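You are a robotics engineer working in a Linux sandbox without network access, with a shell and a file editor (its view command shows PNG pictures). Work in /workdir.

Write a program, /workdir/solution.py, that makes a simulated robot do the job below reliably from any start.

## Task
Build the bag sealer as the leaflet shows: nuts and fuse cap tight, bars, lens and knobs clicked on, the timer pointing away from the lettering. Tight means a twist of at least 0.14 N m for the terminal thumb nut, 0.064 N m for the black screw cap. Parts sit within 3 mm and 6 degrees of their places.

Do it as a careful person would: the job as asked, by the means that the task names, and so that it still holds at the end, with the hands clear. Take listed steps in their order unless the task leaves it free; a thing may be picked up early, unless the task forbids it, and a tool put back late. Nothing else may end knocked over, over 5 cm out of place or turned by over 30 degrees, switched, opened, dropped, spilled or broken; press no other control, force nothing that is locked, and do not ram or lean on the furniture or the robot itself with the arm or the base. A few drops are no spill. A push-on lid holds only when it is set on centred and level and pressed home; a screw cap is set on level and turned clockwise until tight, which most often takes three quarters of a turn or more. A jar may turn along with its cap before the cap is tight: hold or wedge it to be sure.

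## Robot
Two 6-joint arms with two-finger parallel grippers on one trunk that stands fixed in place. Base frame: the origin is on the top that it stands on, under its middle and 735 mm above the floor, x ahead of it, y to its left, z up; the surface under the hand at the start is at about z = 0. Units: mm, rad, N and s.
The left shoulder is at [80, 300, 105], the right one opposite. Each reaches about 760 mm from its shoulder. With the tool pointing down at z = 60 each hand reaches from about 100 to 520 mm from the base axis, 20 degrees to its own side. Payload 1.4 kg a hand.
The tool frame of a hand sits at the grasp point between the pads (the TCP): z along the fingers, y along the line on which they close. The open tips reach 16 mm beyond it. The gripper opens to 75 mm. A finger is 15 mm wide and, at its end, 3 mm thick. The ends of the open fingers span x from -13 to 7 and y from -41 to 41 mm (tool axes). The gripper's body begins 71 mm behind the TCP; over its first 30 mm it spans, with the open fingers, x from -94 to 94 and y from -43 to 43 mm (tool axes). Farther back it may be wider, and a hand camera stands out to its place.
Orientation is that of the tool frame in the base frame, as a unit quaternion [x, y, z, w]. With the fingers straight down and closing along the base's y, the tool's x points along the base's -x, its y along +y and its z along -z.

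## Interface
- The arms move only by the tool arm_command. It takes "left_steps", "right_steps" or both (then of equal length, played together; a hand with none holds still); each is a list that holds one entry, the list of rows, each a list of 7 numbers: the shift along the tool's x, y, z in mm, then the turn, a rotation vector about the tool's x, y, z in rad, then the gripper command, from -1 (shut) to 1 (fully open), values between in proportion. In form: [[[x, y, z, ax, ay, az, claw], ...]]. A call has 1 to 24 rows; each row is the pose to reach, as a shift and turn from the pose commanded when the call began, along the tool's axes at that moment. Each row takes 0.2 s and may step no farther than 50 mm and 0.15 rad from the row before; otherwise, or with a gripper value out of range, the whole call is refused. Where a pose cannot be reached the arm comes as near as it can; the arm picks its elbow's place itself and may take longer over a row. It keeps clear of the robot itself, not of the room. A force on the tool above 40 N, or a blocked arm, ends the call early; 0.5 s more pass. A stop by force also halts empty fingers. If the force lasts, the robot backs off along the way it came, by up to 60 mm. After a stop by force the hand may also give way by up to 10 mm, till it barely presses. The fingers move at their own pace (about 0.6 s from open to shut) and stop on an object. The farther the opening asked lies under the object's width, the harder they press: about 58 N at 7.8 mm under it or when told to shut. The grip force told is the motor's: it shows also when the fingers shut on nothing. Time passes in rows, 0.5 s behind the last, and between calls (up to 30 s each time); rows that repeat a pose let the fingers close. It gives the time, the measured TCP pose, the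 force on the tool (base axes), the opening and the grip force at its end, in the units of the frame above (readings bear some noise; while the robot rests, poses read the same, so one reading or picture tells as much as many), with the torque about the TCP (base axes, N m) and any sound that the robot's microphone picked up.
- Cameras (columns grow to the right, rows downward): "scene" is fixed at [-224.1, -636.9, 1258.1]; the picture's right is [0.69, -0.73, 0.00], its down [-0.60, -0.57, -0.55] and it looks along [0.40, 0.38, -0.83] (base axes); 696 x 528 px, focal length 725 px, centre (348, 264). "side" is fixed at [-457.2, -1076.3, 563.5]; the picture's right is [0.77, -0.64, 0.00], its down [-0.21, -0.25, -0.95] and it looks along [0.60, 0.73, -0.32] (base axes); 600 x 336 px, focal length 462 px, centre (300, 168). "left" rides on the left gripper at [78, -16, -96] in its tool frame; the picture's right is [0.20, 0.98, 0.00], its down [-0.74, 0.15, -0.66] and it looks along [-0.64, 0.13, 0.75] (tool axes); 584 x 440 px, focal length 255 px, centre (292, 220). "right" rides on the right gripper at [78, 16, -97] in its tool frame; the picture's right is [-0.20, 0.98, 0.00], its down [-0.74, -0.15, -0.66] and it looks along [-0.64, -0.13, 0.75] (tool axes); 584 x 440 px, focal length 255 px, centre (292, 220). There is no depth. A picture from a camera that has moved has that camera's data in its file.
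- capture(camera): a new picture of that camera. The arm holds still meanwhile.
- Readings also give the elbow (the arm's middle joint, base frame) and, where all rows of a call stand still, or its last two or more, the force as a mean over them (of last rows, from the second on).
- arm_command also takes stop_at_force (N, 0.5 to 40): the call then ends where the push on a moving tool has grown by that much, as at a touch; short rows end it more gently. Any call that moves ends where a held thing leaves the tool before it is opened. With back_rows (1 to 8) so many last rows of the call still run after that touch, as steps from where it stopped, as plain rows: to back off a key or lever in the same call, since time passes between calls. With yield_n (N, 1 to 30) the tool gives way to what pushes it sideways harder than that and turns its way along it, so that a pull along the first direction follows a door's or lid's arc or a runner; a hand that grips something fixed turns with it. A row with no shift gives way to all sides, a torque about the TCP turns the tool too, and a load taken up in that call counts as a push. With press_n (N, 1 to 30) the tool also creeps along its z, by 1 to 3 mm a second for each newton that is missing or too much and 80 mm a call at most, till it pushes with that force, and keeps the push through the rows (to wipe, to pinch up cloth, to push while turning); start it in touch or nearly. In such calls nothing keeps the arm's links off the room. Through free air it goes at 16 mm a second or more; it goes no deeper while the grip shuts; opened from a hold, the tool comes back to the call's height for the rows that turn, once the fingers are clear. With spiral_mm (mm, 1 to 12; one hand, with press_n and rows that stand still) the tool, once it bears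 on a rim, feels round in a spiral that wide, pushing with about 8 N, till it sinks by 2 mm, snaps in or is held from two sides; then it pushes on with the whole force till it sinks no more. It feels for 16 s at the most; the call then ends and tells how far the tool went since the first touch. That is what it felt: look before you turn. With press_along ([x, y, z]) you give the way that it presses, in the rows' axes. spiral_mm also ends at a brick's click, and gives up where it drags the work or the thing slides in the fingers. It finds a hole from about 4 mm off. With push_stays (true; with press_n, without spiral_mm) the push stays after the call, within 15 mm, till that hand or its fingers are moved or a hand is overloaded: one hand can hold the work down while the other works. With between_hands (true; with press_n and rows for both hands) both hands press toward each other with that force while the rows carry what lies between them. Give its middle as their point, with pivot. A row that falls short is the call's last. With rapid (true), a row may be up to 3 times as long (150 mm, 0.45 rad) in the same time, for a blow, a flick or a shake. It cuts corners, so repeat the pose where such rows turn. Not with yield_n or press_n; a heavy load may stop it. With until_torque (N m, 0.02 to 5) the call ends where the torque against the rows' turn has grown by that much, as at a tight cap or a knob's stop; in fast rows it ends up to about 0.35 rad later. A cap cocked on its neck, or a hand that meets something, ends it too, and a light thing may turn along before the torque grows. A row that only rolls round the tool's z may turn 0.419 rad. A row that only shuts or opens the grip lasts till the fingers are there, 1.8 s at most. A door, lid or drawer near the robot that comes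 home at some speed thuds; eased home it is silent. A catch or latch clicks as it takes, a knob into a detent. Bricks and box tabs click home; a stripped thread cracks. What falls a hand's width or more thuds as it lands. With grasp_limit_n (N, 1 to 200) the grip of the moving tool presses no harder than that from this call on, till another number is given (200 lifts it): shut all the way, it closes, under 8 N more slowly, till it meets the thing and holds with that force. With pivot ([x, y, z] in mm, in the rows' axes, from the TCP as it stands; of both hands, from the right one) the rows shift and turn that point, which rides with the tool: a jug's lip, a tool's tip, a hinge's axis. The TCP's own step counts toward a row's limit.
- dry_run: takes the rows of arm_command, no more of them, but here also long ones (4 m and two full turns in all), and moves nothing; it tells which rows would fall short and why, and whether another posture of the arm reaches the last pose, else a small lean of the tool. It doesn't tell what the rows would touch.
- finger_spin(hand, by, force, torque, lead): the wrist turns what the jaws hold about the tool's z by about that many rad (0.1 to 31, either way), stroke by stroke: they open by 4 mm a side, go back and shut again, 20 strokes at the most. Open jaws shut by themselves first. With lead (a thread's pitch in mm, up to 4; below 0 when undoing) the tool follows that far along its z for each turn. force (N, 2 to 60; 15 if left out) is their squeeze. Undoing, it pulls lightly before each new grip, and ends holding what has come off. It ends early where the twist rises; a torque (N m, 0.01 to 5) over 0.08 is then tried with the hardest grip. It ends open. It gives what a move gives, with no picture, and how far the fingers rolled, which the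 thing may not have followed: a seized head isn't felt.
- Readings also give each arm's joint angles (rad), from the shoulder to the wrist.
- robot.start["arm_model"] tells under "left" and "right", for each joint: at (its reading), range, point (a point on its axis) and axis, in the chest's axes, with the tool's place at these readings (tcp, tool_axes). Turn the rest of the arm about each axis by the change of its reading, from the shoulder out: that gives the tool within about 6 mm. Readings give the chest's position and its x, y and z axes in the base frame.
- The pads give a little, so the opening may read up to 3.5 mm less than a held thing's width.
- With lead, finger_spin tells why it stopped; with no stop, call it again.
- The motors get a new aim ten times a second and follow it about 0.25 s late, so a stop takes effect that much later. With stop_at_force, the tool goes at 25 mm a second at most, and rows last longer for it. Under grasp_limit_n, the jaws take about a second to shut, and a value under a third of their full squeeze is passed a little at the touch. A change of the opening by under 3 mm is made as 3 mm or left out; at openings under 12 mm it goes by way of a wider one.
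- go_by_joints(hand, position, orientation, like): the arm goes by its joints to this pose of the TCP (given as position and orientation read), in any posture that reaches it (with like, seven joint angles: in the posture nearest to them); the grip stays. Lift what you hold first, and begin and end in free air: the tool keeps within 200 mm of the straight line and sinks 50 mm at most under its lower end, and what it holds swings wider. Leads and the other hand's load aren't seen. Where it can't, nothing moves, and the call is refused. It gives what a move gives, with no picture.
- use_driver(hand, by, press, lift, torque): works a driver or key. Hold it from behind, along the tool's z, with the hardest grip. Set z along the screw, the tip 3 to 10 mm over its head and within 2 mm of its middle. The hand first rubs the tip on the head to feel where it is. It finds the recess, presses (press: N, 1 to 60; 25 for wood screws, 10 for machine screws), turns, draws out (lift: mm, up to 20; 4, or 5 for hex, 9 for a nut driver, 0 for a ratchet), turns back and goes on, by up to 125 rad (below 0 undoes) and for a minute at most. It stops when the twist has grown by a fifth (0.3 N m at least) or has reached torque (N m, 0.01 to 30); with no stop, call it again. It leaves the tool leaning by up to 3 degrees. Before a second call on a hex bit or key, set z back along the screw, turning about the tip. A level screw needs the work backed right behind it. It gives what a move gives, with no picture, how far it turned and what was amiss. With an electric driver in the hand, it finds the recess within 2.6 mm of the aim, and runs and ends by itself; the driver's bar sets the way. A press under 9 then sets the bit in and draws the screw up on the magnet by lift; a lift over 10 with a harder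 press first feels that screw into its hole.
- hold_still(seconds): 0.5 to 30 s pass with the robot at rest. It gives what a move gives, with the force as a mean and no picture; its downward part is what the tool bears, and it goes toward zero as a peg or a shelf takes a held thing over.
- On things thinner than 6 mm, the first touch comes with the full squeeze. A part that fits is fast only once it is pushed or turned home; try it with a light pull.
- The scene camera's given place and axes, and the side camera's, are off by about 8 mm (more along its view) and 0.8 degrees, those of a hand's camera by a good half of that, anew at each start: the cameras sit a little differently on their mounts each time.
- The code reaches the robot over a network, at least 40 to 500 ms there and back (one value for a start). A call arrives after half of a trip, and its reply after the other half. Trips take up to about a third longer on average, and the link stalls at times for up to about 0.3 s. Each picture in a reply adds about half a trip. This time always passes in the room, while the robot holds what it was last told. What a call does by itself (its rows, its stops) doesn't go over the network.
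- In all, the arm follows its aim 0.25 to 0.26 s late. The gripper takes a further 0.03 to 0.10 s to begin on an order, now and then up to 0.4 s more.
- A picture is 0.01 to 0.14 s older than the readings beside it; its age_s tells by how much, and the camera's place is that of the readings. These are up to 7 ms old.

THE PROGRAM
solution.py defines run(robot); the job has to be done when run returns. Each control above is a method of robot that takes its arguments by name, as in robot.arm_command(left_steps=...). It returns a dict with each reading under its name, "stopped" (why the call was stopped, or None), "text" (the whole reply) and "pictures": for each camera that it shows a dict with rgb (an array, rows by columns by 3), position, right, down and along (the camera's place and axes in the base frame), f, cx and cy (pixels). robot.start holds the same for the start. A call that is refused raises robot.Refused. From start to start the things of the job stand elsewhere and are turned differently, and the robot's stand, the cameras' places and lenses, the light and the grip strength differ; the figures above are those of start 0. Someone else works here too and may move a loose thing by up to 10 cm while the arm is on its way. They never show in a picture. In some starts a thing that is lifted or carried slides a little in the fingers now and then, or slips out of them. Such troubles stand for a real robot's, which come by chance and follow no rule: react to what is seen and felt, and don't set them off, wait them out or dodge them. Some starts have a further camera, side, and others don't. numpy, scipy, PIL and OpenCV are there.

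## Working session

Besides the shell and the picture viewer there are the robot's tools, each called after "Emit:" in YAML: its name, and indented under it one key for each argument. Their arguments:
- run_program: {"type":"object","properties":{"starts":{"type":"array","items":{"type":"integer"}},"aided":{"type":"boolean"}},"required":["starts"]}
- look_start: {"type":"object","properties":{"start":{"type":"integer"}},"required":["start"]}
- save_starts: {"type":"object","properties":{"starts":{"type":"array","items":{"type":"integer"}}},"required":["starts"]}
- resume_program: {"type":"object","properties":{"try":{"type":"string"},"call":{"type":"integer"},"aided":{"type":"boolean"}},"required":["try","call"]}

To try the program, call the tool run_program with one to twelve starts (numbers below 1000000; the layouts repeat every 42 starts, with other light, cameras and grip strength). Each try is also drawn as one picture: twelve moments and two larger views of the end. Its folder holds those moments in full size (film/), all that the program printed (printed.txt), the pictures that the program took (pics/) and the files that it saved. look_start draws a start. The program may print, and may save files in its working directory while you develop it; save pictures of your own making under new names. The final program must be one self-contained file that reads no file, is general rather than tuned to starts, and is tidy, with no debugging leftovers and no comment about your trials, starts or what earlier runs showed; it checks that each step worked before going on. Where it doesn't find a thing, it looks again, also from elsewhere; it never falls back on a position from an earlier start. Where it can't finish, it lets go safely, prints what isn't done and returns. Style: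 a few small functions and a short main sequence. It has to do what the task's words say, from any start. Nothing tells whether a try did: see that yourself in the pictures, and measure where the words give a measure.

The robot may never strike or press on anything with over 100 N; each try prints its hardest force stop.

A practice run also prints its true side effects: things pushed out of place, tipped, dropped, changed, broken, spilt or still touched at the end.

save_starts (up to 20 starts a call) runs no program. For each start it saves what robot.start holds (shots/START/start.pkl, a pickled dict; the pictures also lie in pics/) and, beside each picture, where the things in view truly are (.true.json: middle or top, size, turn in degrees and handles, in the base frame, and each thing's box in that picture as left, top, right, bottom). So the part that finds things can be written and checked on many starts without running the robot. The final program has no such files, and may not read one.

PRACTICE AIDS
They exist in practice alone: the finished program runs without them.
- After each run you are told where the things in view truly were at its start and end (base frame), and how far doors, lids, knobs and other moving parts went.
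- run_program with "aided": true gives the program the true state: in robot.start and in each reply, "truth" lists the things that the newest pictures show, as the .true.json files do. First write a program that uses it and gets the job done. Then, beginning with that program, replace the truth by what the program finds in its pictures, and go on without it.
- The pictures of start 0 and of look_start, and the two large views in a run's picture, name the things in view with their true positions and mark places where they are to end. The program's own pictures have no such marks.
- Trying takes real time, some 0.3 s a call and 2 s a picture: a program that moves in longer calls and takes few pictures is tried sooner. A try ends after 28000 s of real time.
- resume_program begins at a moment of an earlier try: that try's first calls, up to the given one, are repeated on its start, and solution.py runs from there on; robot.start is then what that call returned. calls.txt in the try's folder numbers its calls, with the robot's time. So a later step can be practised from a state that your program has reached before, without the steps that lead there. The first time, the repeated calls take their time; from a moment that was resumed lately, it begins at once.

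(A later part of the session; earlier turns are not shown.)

```bash
cd /workdir; for s in 11 14 15 17 18 19 21; do grep -h "end t" runs/028_start$s/log.txt; ls runs/028_start$s/pics | wc -l; wc -l < runs/028_start$s/calls.txt; done; ls -la --time-style=full-iso runs/028_start11 | head -12; ls -la --time-style=full-iso runs/028_start*/printed.txt; cat src/x_log.py src/x_truth.py; cat ov.sh
```

```text
end t 2747.2 cpu 359.809094193
678
1538
end t 2319.1 cpu 372.1945482
514
1249
end t 2547.4 cpu 510.02728404
648
1413
end t 3148.6 cpu 500.163941891
694
1657
end t 3009.6 cpu 277.810584423
672
1578
end t 1773.7 cpu 130.220376833
482
1108
end t 2313.2 cpu 356.115348637
556
1295
total 18504
drwxr-xr-x  4 agent agent   12288 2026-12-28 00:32:05.678055665 +0000 .
drwxr-xr-x 75 agent agent    4096 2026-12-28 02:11:16.301788429 +0000 ..
-rw-r--r--  1 agent agent   36751 1970-01-01 00:00:00.000000000 +0000 calls.txt
-rw-r--r--  1 agent agent   36458 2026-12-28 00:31:12.021228859 +0000 creep.txt
drwxr-xr-x  2 agent agent    4096 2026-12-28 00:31:53.562056209 +0000 film
-rw-r--r--  1 agent agent 1523423 1970-01-01 00:00:00.000000000 +0000 film.png
-rw-r--r--  1 agent agent   57778 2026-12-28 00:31:14.322057972 +0000 log.txt
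drwxr-xr-x  2 agent agent   24576 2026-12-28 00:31:12.484301007 +0000 pics
-rw-r--r--  1 agent agent       0 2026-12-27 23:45:40.526334926 +0000 printed.txt
-rw-r--r--  1 agent agent   53670 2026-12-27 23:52:41.505540435 +0000 s001_p_insulator.pkl
-rw-r--r--  1 agent agent   53701 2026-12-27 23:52:43.240446042 +0000 s002_p_insulator.pkl
-rw-r--r-- 1 agent agent   0 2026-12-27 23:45:40.526334926 +0000 runs/028_start11/printed.txt
-rw-r--r-- 1 agent agent  71 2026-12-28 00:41:47.638029530 +0000 runs/028_start12/printed.txt
-rw-r--r-- 1 agent agent  62 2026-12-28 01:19:29.041927973 +0000 runs/028_start13/printed.txt
-rw-r--r-- 1 agent agent   0 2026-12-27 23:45:31.802014968 +0000 runs/028_start14/printed.txt
-rw-r--r-- 1 agent agent   0 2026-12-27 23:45:52.301458962 +0000 runs/028_start15/printed.txt
-rw-r--r-- 1 agent agent 104 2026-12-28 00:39:39.682035276 +0000 runs/028_start16/printed.txt
-rw-r--r-- 1 agent agent   0 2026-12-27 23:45:52.722180196 +0000 runs/028_start17/printed.txt
-rw-r--r-- 1 agent agent   0 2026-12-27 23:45:41.769842392 +0000 runs/028_start18/printed.txt
-rw-r--r-- 1 agent agent   0 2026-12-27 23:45:42.110180672 +0000 runs/028_start19/printed.txt
-rw-r--r-- 1 agent agent 137 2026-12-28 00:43:22.298025279 +0000 runs/028_start20/printed.txt
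-rw-r--r-- 1 agent agent   0 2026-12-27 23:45:51.111219183 +0000 runs/028_start21/printed.txt
-rw-r--r-- 1 agent agent  62 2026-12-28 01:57:29.833825545 +0000 runs/028_start22/printed.txt
import pickle,time,re,traceback
LOG=open('log.txt','w')
np.set_printoptions(suppress=True,linewidth=200,precision=1)
def log(*a): print(*a,file=LOG,flush=True)
DEG=np.r_[1,1,1,57.3,57.3,57.3]
SNAPS=[0]
def snap(view,items,name):
    SNAPS[0]+=1
    pickle.dump(dict(rgb=cv2.imencode('.jpg',np.clip(view.rgb,0,255).astype(np.uint8)[...,::-1],[1,95])[1],T=view.T,items=[([k for k,s in SHAPES.items() if s is sh] or ['body'])[0:1]+[T] for sh,T in items],gap=view.arm.gap,mount=view.arm.mount),open('s%03d_%s.pkl'%(SNAPS[0],name),'wb'))
def sound(arm):
    return ' | '.join(l for l in arm.reply['text'].split('\n') if l and not re.match(r'(t:|stops so far|left_|right_|chest|(left|right) joints allow)',l))
def heard(arm):
    if sound(arm) and arm.reply['t']>0: log('      >>',sound(arm)[:200],[k for k in arm.reply if not re.match(r'(t$|left|right|chest|stopped|text|pictures|truth)',k)])
def state(arm,seat,tag):
    D=inv(seat)@arm.held
    log(tag,D[:3,3],'tilt %.1f'%angle(D[:3,2],Z),'' if len(arm.load.symmetries)>2 else 'yaw %.1f'%np.degrees(np.arctan2(D[1,0],D[0,0])),'F',np.array(arm.reply[arm.side+'_wrist_force'])@seat[:3,:3],'gap',arm.gap)
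def truth_log(cell,arm,part): pass
CREEP=open('creep.txt','w')
def crept(arm,start,change):
    print(arm.side,arm.load.name if arm.load else '-',*('%.4f'%v for v in np.r_[start,change,arm.chain.solve(arm.read)[0][0]-start-change,arm.lead(start+change,np.ones(6))]),file=CREEP,flush=True)
def dev_cap(cell):
    if max(a.reply['t'] for a in cell.arms)>4200 or max(p.tries for p in cell.parts)>9: raise Trouble('DEV CAP')
NAMES={'insulator':'white insulator bar','strip':'heating strip','nut':'terminal thumb nut','cover':'brown non-stick cover','bar':'clamp bar','spring':'return spring','fuse':'fuse','timer':'white timer knob','lens':'orange lamp lens','cap':'black screw cap','lever':'sealer arm','pin':'red hinge pin','knob':'black push knob'}
def guess(part,t,sign=1):
    C=at(*t['centre'])@turn(Z,t['yaw'])
    R=turn(X,90) if part.name=='pin' else turn(X,sign*t['tilt'])
    return C@R@pose(-part.middle)
TRUTH={}
def watch(robot):
    cap=robot.capture
    def take(T):
        for t in T: TRUTH[(t['name'],round(t['centre'][0]/8),round(t['centre'][1]/8))]=t
    robot.truth=[]; take(robot.start.get('truth',[]))
    def capture(**k):
        r=cap(**k); take(r.get('truth',[])); robot.truth=r.get('truth',[]); return r
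    robot.capture=capture
def from_truth(cell):
    get=lambda n:[t for t in TRUTH.values() if t['name']==n]; flat=lambda t:at(*t['centre'][:2])@turn(Z,t['yaw'])
    find_furniture(cell); seen={}; SH=cell.body.T@inv(flat(get('sealer body')[0])); SH=at(*(cell.body.T-flat(get('sealer body')[0]))[:3,3])
    for p in cell.parts:
        k=seen[p.name]=seen.get(p.name,-1)+1; t=get(NAMES[p.name])[k]; best=None
        G=[guess(p,t)]
        if t['tilt']>2 or p.name=='pin':
            C=at(*t['centre']); G=[C@turn(Z,y)@turn(X,90 if p.name=='pin' else t['tilt'])@pose(-p.middle) for y in (np.arange(0,360,30) if p.round else t['yaw']+np.array([0,180]))]
        for T in G:
            T=SH@T
            V=sorted([v for v in cell.views if v.pixels(T[:3,3])[1] and v.cast(cell.scenery(),place(T,p.middle[None]))[0][0]>-1],key=lambda v:norm(v.T[:3,3]-T[:3,3]))[:5]
            F=fit(p.shape,T,doubt(3,12 if len(G)>2 else 1,pose(p.middle)),V,cell.scenery(),slack=(.5,.15),count=200)
            if best is None or F.support>best.support: best=F
        p.T=best.T; p.steady=t['tilt']<2; p.T=laid_flat(cell,p,p.T) if p.steady and p.name!='fuse' else p.T
        if p.name=='lever': cell.rest.T=p.T
        if p.name=='cap': settle_down(cell,p,facing(cell.views,p.T@pose(p.middle),cell.scenery(p),6))
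        log(p.name,'%.2f'%best.support,place(p.T,p.middle),t['centre'],'tilt %.0f'%angle(p.T[:3,2],Z),t['tilt'])
def true_of(robot,part,B):
    L=[t for t in robot.truth if t['name']==NAMES[part.name]]; b=[t for t in robot.truth if t['name']=='sealer body']
    B0=B
    if b: B=at(*b[0]['centre'][:2])@turn(Z,b[0]['yaw'])
    want=place(B@inv(B0)@part.goal,part.middle)
    if not L: return None
    t=min(L,key=lambda t:norm(t['centre']-want)); return (t['centre']-want)@B[:3,:3],t['tilt'],(t['yaw']-np.degrees(np.arctan2(B[1,0],B[0,0]))+180)%360-180
def truth_log(cell,arm,part):
    arm.robot.capture(camera=arm.side); LAST[0]=r=true_of(arm.robot,part,cell.body.T); log('  TRUE',part.name,r)
LAST=[None]
def dev_report(cell):
    T=list(TRUTH.values()); TRUTH.clear()
    pickle.dump(dict(views=[(cv2.imencode('.jpg',np.clip(v.rgb*.8,0,255).astype(np.uint8)[...,::-1],[1,96,cv2.IMWRITE_JPEG_SAMPLING_FACTOR,cv2.IMWRITE_JPEG_SAMPLING_FACTOR_444])[1],v.T,v.arm.mount,v.arm.side) for v in cell.views],
        body=cell.body.T,trays=[t.T for t in cell.trays],leaflet=cell.obstacles[-1].T,rest=cell.rest.T,parts=[(p.done,p.T) for p in cell.parts],truth=T,
        arms=[(a.flaws,a.mount) for a in cell.arms]),open('survey%d.pkl'%cell.surveys,'wb'))
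    for p in cell.parts:
        L=[t for t in T if t['name']==NAMES[p.name]]
        if p.done or not L: continue
        if p.T is None: log('RES',p.name,'NOT FOUND',[t['centre'] for t in L]); continue
        m=place(p.T,p.middle); t=min(L,key=lambda t:norm(t['centre']-m)); log('RES',p.name,m,m-t['centre'],'tilt %.0f/%d'%(angle(p.T[:3,2],Z),t['tilt']),p.steady)
#!/bin/bash
# overview of a run: time per part and troubles
r=$1; shift
for d in $(ls -d runs/${r}_start* | sort -V); do s=${d##*start}; if [ $# -gt 0 ] && ! [[ " $* " == *" $s "* ]]; then continue; fi
echo "#$s: $(grep -E '^==|TROUBLE|^end|NOT FOUND|SLID|^  lined|^plan' $d/log.txt | awk '/^==/{printf " |%s@%d",$2,$4; next} /^end/{printf " |END@%d cpu%d",$3,$5; next} /TROUBLE/{$1=""; gsub(/ the /," "); printf " !%s!",substr($0,1,44); next} /NOT FOUND/{printf " ?%s",$2; next} /SLID/{printf "~"; next} /lined/{printf "."; next} /^plan/{printf " %s",substr($3,1,1)}')"; done
```

```bash
cd /workdir; sed -n 178,219p src/f_arm.py; cat src/c_see.py
```

```text
                                              orientation=Rotation.from_matrix(self.aim[:3, :3]).as_quat().tolist()))

    def settle(self, goal, points, tolerance, frame=np.eye(4)):
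        """Brings points that ride with the tool to where they are at the goal: roughly, then with the wrist across the frame's z."""
        self.extra[0] = 0
        for _ in range(10):
            tool, J = self.tool, self.chain.jacobian(self.q)
            miss, error = (place(goal, points) - place(tool, points)) @ frame[:3, :3], twist(inv(tool) @ goal)
            across = norm(miss[:, :2], axis=1).max()
            if across > 3.5 or abs(miss[:, 2]).max() > 2.2 or norm(error[3:]) > 0.035:
                change = np.linalg.lstsq(J, error, rcond=None)[0]
                self.nudge(change * (abs(change) > 0.003))
            elif across > tolerance:
                moves = (J[:3, 3:].T[:, None] + np.cross(J[3:, 3:].T[:, None], points)) @ tool[:3, :3].T @ frame[:3, :2]
                change = np.linalg.lstsq(np.vstack([moves.reshape(3, -1).T, np.diag([10, 10, 20])]),
                                         np.r_[miss[:, :2].ravel(), 0, 0, 0], rcond=None)[0]
                self.nudge(np.r_[0, 0, 0, change * (abs(change) > 0.0008)])
            else:
                break
        log('    settled',_,'%.1f'%across,miss[:,2],'extra',(self.extra*1000).reshape(4,6).round().astype(int).tolist() if _>7 else '')

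    def nudge(self, change):
        """Turns the joints a little: by leading them past their friction, or for the least steps by a short kick."""
        J, before, way, lag = self.chain.jacobian(self.q), self.geared, np.sign(change), self.lag
        small = abs(change) < 0.006
        kind = small.astype(int), (change > 0).astype(int), range(6)
        lead = self.lead(self.q, way) * (1 + small) + way * self.extra[kind]
        rest = np.where((change == 0) & (abs(lag) < 0.005), lag, change)
        self.bear(np.array([rest + lead + 1.5 * small * change, *[rest + ~small * lead] * 2, rest, rest]))
        short = way * (change - np.linalg.lstsq(J, twist(inv(before) @ self.geared), rcond=None)[0])
        self.extra[kind] = np.minimum(self.extra[kind] + np.clip(np.where(small, 1.2, 0.5) * short, -0.004, 0.004), 0.025)

    def look(self):
        picture = self.robot.capture(camera=self.side)["pictures"][self.side]
        view = View(picture, self.gain, self.tool @ self.mount, [(fingers(self.gap, 0.7), inv(self.mount))])
        view.arm, view.read, view.slopes = self, self.geared, flaw_slopes(self.chain, self.q)
        return view


def camera_pose(picture):
    axes = np.transpose([picture[name] for name in ("right", "down", "along")])
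    return pose(picture["position"], Rotation.from_matrix(axes).as_rotvec())


# ---------------------------------------------------------------- colours

TABLE = np.array([130.0, 106.0, 80.0])
# darkest tone, lightest tone and tolerance, under a light that shows the table top as TABLE
TONES = np.array([
    [50, 40, 28, 200, 168, 130, 7],
    [22, 40, 42, 100, 172, 184, 9],
    [8, 8, 8, 80, 78, 76, 7],
    [25, 24, 22, 255, 252, 248, 16],
    [26, 17, 3, 245, 190, 65, 13],
    [65, 61, 55, 265, 255, 238, 8],
    [22, 28, 38, 100, 122, 150, 7],
    [65, 66, 65, 215, 220, 220, 7],
    [27, 18, 8, 210, 150, 88, 7],
    [60, 33, 15, 255, 172, 102, 12],
    [28, 13, 1, 240, 138, 28, 12],
    [22, 3, 2, 215, 62, 52, 12],
    [55, 50, 42, 245, 230, 204, 7]], np.float32)
WOOD, TEAL, BLACK, STEEL, BRASS, WHITE, BLUE, GREY, TAN, COPPER, ORANGE, RED, CREAM = range(len(TONES))


def mismatch(rgb, colour):
    """How far pixels are from a colour, in units of its tolerance."""
    tone = TONES[colour]
    span, rest = tone[..., 3:6] - tone[..., :3], rgb - tone[..., :3]
    share = np.clip((rest * span).sum(-1) / (span * span).sum(-1), 0, 1)
    return norm(rest - share[..., None] * span, axis=-1) / tone[..., 6] * 160 / (rgb.max(-1) + 40)


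def likeness(rgb, colour):
    return 1 / (1 + (mismatch(rgb, colour) / 1.6) ** 4)


def table_tone(rgb):
    """The colour of the wood in a picture, if it shows enough of it."""
    pixels = rgb[::4, ::4].reshape(-1, 3).astype(float)
    red, green, blue = np.log(pixels + 12).T
    wood = (abs(red - green - 0.24) < 0.14) & (abs(blue - green + 0.32) < 0.18)
    return [np.median(pixels[wood], 0)] if wood.mean() > 0.1 else []


# ---------------------------------------------------------------- fitting shapes to pictures

class View:
    """A picture, the pose of its camera, and the things that stand before the lens."""

    def __init__(self, picture, gain, T, near=()):
        self.rgb = cv2.GaussianBlur(picture["rgb"].astype(np.float32), (0, 0), 0.6) * gain.astype(np.float32)
        self.f, self.centre = picture["f"], np.array([picture["cx"], picture["cy"]]) - 0.5
        self.size = np.array(self.rgb.shape[1::-1]) * [1, 0.76]
        self.T, self.near = T, list(near)

    def pixels(self, points):
        """The pixels of points in the base frame, and whether the picture takes them in."""
        C = place(inv(self.T), points)
        uv = self.f * C[..., :2] / np.maximum(C[..., 2:], 5.0) + self.centre
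        return uv, (C[..., 2] > 20) & (uv > 3).all(-1) & (uv < self.size - 4).all(-1)

    def colours(self, uv):
        uv = uv.astype(np.float32)
        return cv2.remap(self.rgb, uv[..., 0], uv[..., 1], cv2.INTER_LINEAR, borderMode=cv2.BORDER_REPLICATE)

    def cast(self, things, points):
        """What the camera sees toward each point: how many mm beyond it, and in which colour."""
        eye = self.T[:3, 3]
        first, colour = np.full(len(points), np.inf), np.full(len(points), WOOD)
        for shape, T in things + [(shape, self.T @ U) for shape, U in self.near]:
            share, solid = shape.cast(place(inv(T), eye), place(inv(T), points))
            colour = np.where(share < first, shape.colours[solid], colour)
            first = np.minimum(first, share)
        return (first - 1) * norm(points - eye, axis=1), colour


def outline(view, shape, T, count):
    """Points on the edges that face the camera, but for those of broad faces seen at a graze, which act as mirrors."""
    eye = inv(T)[:3] @ view.T[:, 3]
    a, b = shape.points[shape.ends.T]
    facing = ((eye - a)[:, None] * shape.normals).sum(2) > 0
    edge = np.flatnonzero((facing[:, 0] != facing[:, 1]) | (facing.all(1) & shape.crease))
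    a, b = a[edge], b[edge]
    sight = (a + b) / 2 - eye
    length = view.f * norm(np.cross(b - a, sight), axis=1) / (sight * sight).sum(1)
    total = np.cumsum(length)
    spacing = max(1.5, total[-1] / count)
    marks = np.arange(spacing / 2, total[-1], spacing)
    k = np.searchsorted(total, marks)
    edge, points = edge[k], a[k] + (b - a)[k] * ((total[k] - marks) / length[k])[:, None]
    slant = (unit(eye - points)[:, None] * shape.normals[edge]).sum(2)
    shown = view.pixels(place(T, points))[1] & ~(shape.broad[edge] & (slant > 0) & (slant < 0.2)).any(1)
    return edge[shown], place(T, points[shown])


class Edges:
    """The visible edge points of a shape, and where across each the picture shows an edge of that kind."""

    def __init__(self, view, shape, T, others, reach, count):
        edge, points = outline(view, shape, T, count)
        sight = points - view.T[:3, 3]
        along = np.diff(shape.points[shape.ends[edge]], axis=1)[:, 0] @ T[:3, :3].T
        out = unit(np.cross(along, sight))
        out *= np.where((out * (shape.normals[edge].sum(1) @ T[:3, :3].T)).sum(1) < 0, -1, 1)[:, None]
        pixel = sight @ view.T[:3, 2:3] / view.f
        things = [(shape, T), *others]
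        clear = view.cast(things, points)[0] > -0.7
        beyond, behind = view.cast(things, points + 1.5 * pixel * out)
        keep = clear & (beyond > -8)
        self.edge, self.points, pixel, out = edge[keep], points[keep], pixel[keep], out[keep]
        self.offset = self.weight = np.zeros((0, 1))
        across = out @ view.T[:3, :2]
        self.slope = out / pixel / norm(across, axis=1, keepdims=True)
        if len(out):
            self.search(view, unit(across), shape.colours[shape.owner[self.edge]], behind[keep], reach)

    def search(self, view, across, inside, outside, reach):
        steps = np.arange(-reach - 2, reach + 2.1, 0.5)
        line = view.pixels(self.points)[0][:, None] + steps[:, None] * across[:, None]
        aside = (across[:, ::-1] * [1, -1])[:, None]
        rgb = sum(view.colours(line + k * aside) for k in (-0.8, 0, 0.8)) / 3
        change = norm(rgb[:, 2:] - rgb[:, :-2], axis=2)[:, 2:-2]
        before, here, after = change[:, :-2], change[:, 1:-1], change[:, 2:]
        offset = steps[4:-4] + 0.25 * (before - after) / np.minimum(before - 2 * here + after, -1e-6)
        strength = np.clip(here / (rgb[:, 4:-4].mean(2) + 25) / 0.12, 0, 1) ** 1.5 * ((here >= before) & (here > after))
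        mirror = (inside == STEEL) & (outside != STEEL)
        wrong = mismatch(rgb, np.where(mirror, outside, inside)[:, None])
        inner, outer = wrong[:, :-8], wrong[:, 8:]
        inner, outer = np.where(mirror[:, None], (outer, inner), (inner, outer))
        border = np.clip(1.6 * (outer - inner) / (outer + 1), 0, 1)
        crease = 0.5 / (1 + (np.maximum(inner, outer) / 2.5) ** 4)
        weight = strength * np.where((inside == outside)[:, None], crease, np.maximum(border, 0.2 * crease))
        best = np.argsort(-weight + 1e-3 * abs(steps[4:-4]), axis=1)[:, :8]
        self.offset, self.weight = np.take_along_axis(offset, best, 1), np.take_along_axis(weight, best, 1)

    def pull(self, shift, blur):
        """Where each point should lie, given its present shift in pixels, and how sure that is."""
        weight = self.weight * np.exp(-0.5 * (np.clip((self.offset - shift[:, None]) / blur, -9, 9)) ** 2)
        total = weight.sum(1)
        return (weight * self.offset).sum(1) / (total + 1e-12), total / (total + 0.2)


@dataclass
class Sight:
    """A shape in a picture. H tells how the numbers sought move it; it may also be off by slack."""
    view: View
    shape: Shape
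    T: np.ndarray
    others: list
    H: np.ndarray
    slack: np.ndarray


@dataclass
class Fit:
    """The step found and the share of edge points that bear it out: for all sights together, and for each."""
    step: np.ndarray
    support: float
    steps: np.ndarray = None
    supports: list = None
    T: np.ndarray = None


def align(sights, cov, count=500, blur=20.0, mean=None):
    """The step of the numbers sought that lays the shapes' edges on those of the pictures, from coarse to fine."""
    mean = np.zeros(len(cov)) if mean is None else mean
    steps, eye = np.zeros((len(sights), 6)), np.eye(6)
    blur = np.clip(max(image_doubt(s.shape, s.T, s.H @ cov @ s.H.T + s.slack, s.view) for s in sights), 1.0, blur)
    while True:
        poses = [moved(s.T, step) for s, step in zip(sights, steps)]
        edges = [Edges(s.view, s.shape, T, s.others, int(2.5 * blur) + 1, count) for s, T in zip(sights, poses)]
        slopes = [np.c_[e.slope @ s.T[:3, :3], np.cross(e.points - T[:3, 3], e.slope) @ s.T[:3, :3]]
                  for s, e, T in zip(sights, edges, poses)]
        start, last = steps.copy(), blur < 1.5
        for blur in np.geomspace(blur, max(0.8, blur / 2.5), 7):
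            terms, sure = [], []
            for s, e, J, step, base in zip(sights, edges, slopes, steps, start):
                target, weight = e.pull(J @ (step - base), blur)
                sure.append(weight)
                weighted = J.T * weight / max(1.0, blur) ** 2
                terms.append(np.linalg.solve(eye + weighted @ J @ s.slack, weighted @ np.c_[J, target + J @ base]))
            common = np.linalg.solve(np.eye(len(cov)) + cov @ sum(s.H.T @ t[:, :6] @ s.H for s, t in zip(sights, terms)),
                                     mean + cov @ sum(s.H.T @ t[:, 6] for s, t in zip(sights, terms)))
            steps = np.array([s.H @ common + s.slack @ (t[:, 6] - t[:, :6] @ s.H @ common) for s, t in zip(sights, terms)])
        if last:
            support = lambda weights: weights.sum() / (len(weights) + 5)
            return Fit(common, support(np.concatenate(sure)), steps, [support(weights) for weights in sure])


def fit(shape, T, cov, views, others=(), slack=(0, 0), count=500):
    """The pose near T at which the pictures show a shape; each camera may be off by slack (mm, degrees)."""
    found = align([Sight(view, shape, T, others, np.eye(6), doubt(*slack, inv(T) @ view.T)) for view in views], cov, count)
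    found.T = moved(T, found.step)
    return found


def image_doubt(shape, T, cov, view):
    """By about how many pixels a pose's doubt moves the shape in a picture."""
    points = shape.points[view.pixels(place(T, shape.points))[1]][::7]
    if not len(points):
        return 0.0
    values, vectors = np.linalg.eigh(cov)
    roots = (vectors * np.sqrt(np.abs(values))).T
    here = view.pixels(place(T, points))[0]
    shifts = np.array([view.pixels(place(moved(T, root), points))[0] - here for root in roots])
    return np.sqrt(np.median((shifts ** 2).sum((0, 2))) / 2)
```

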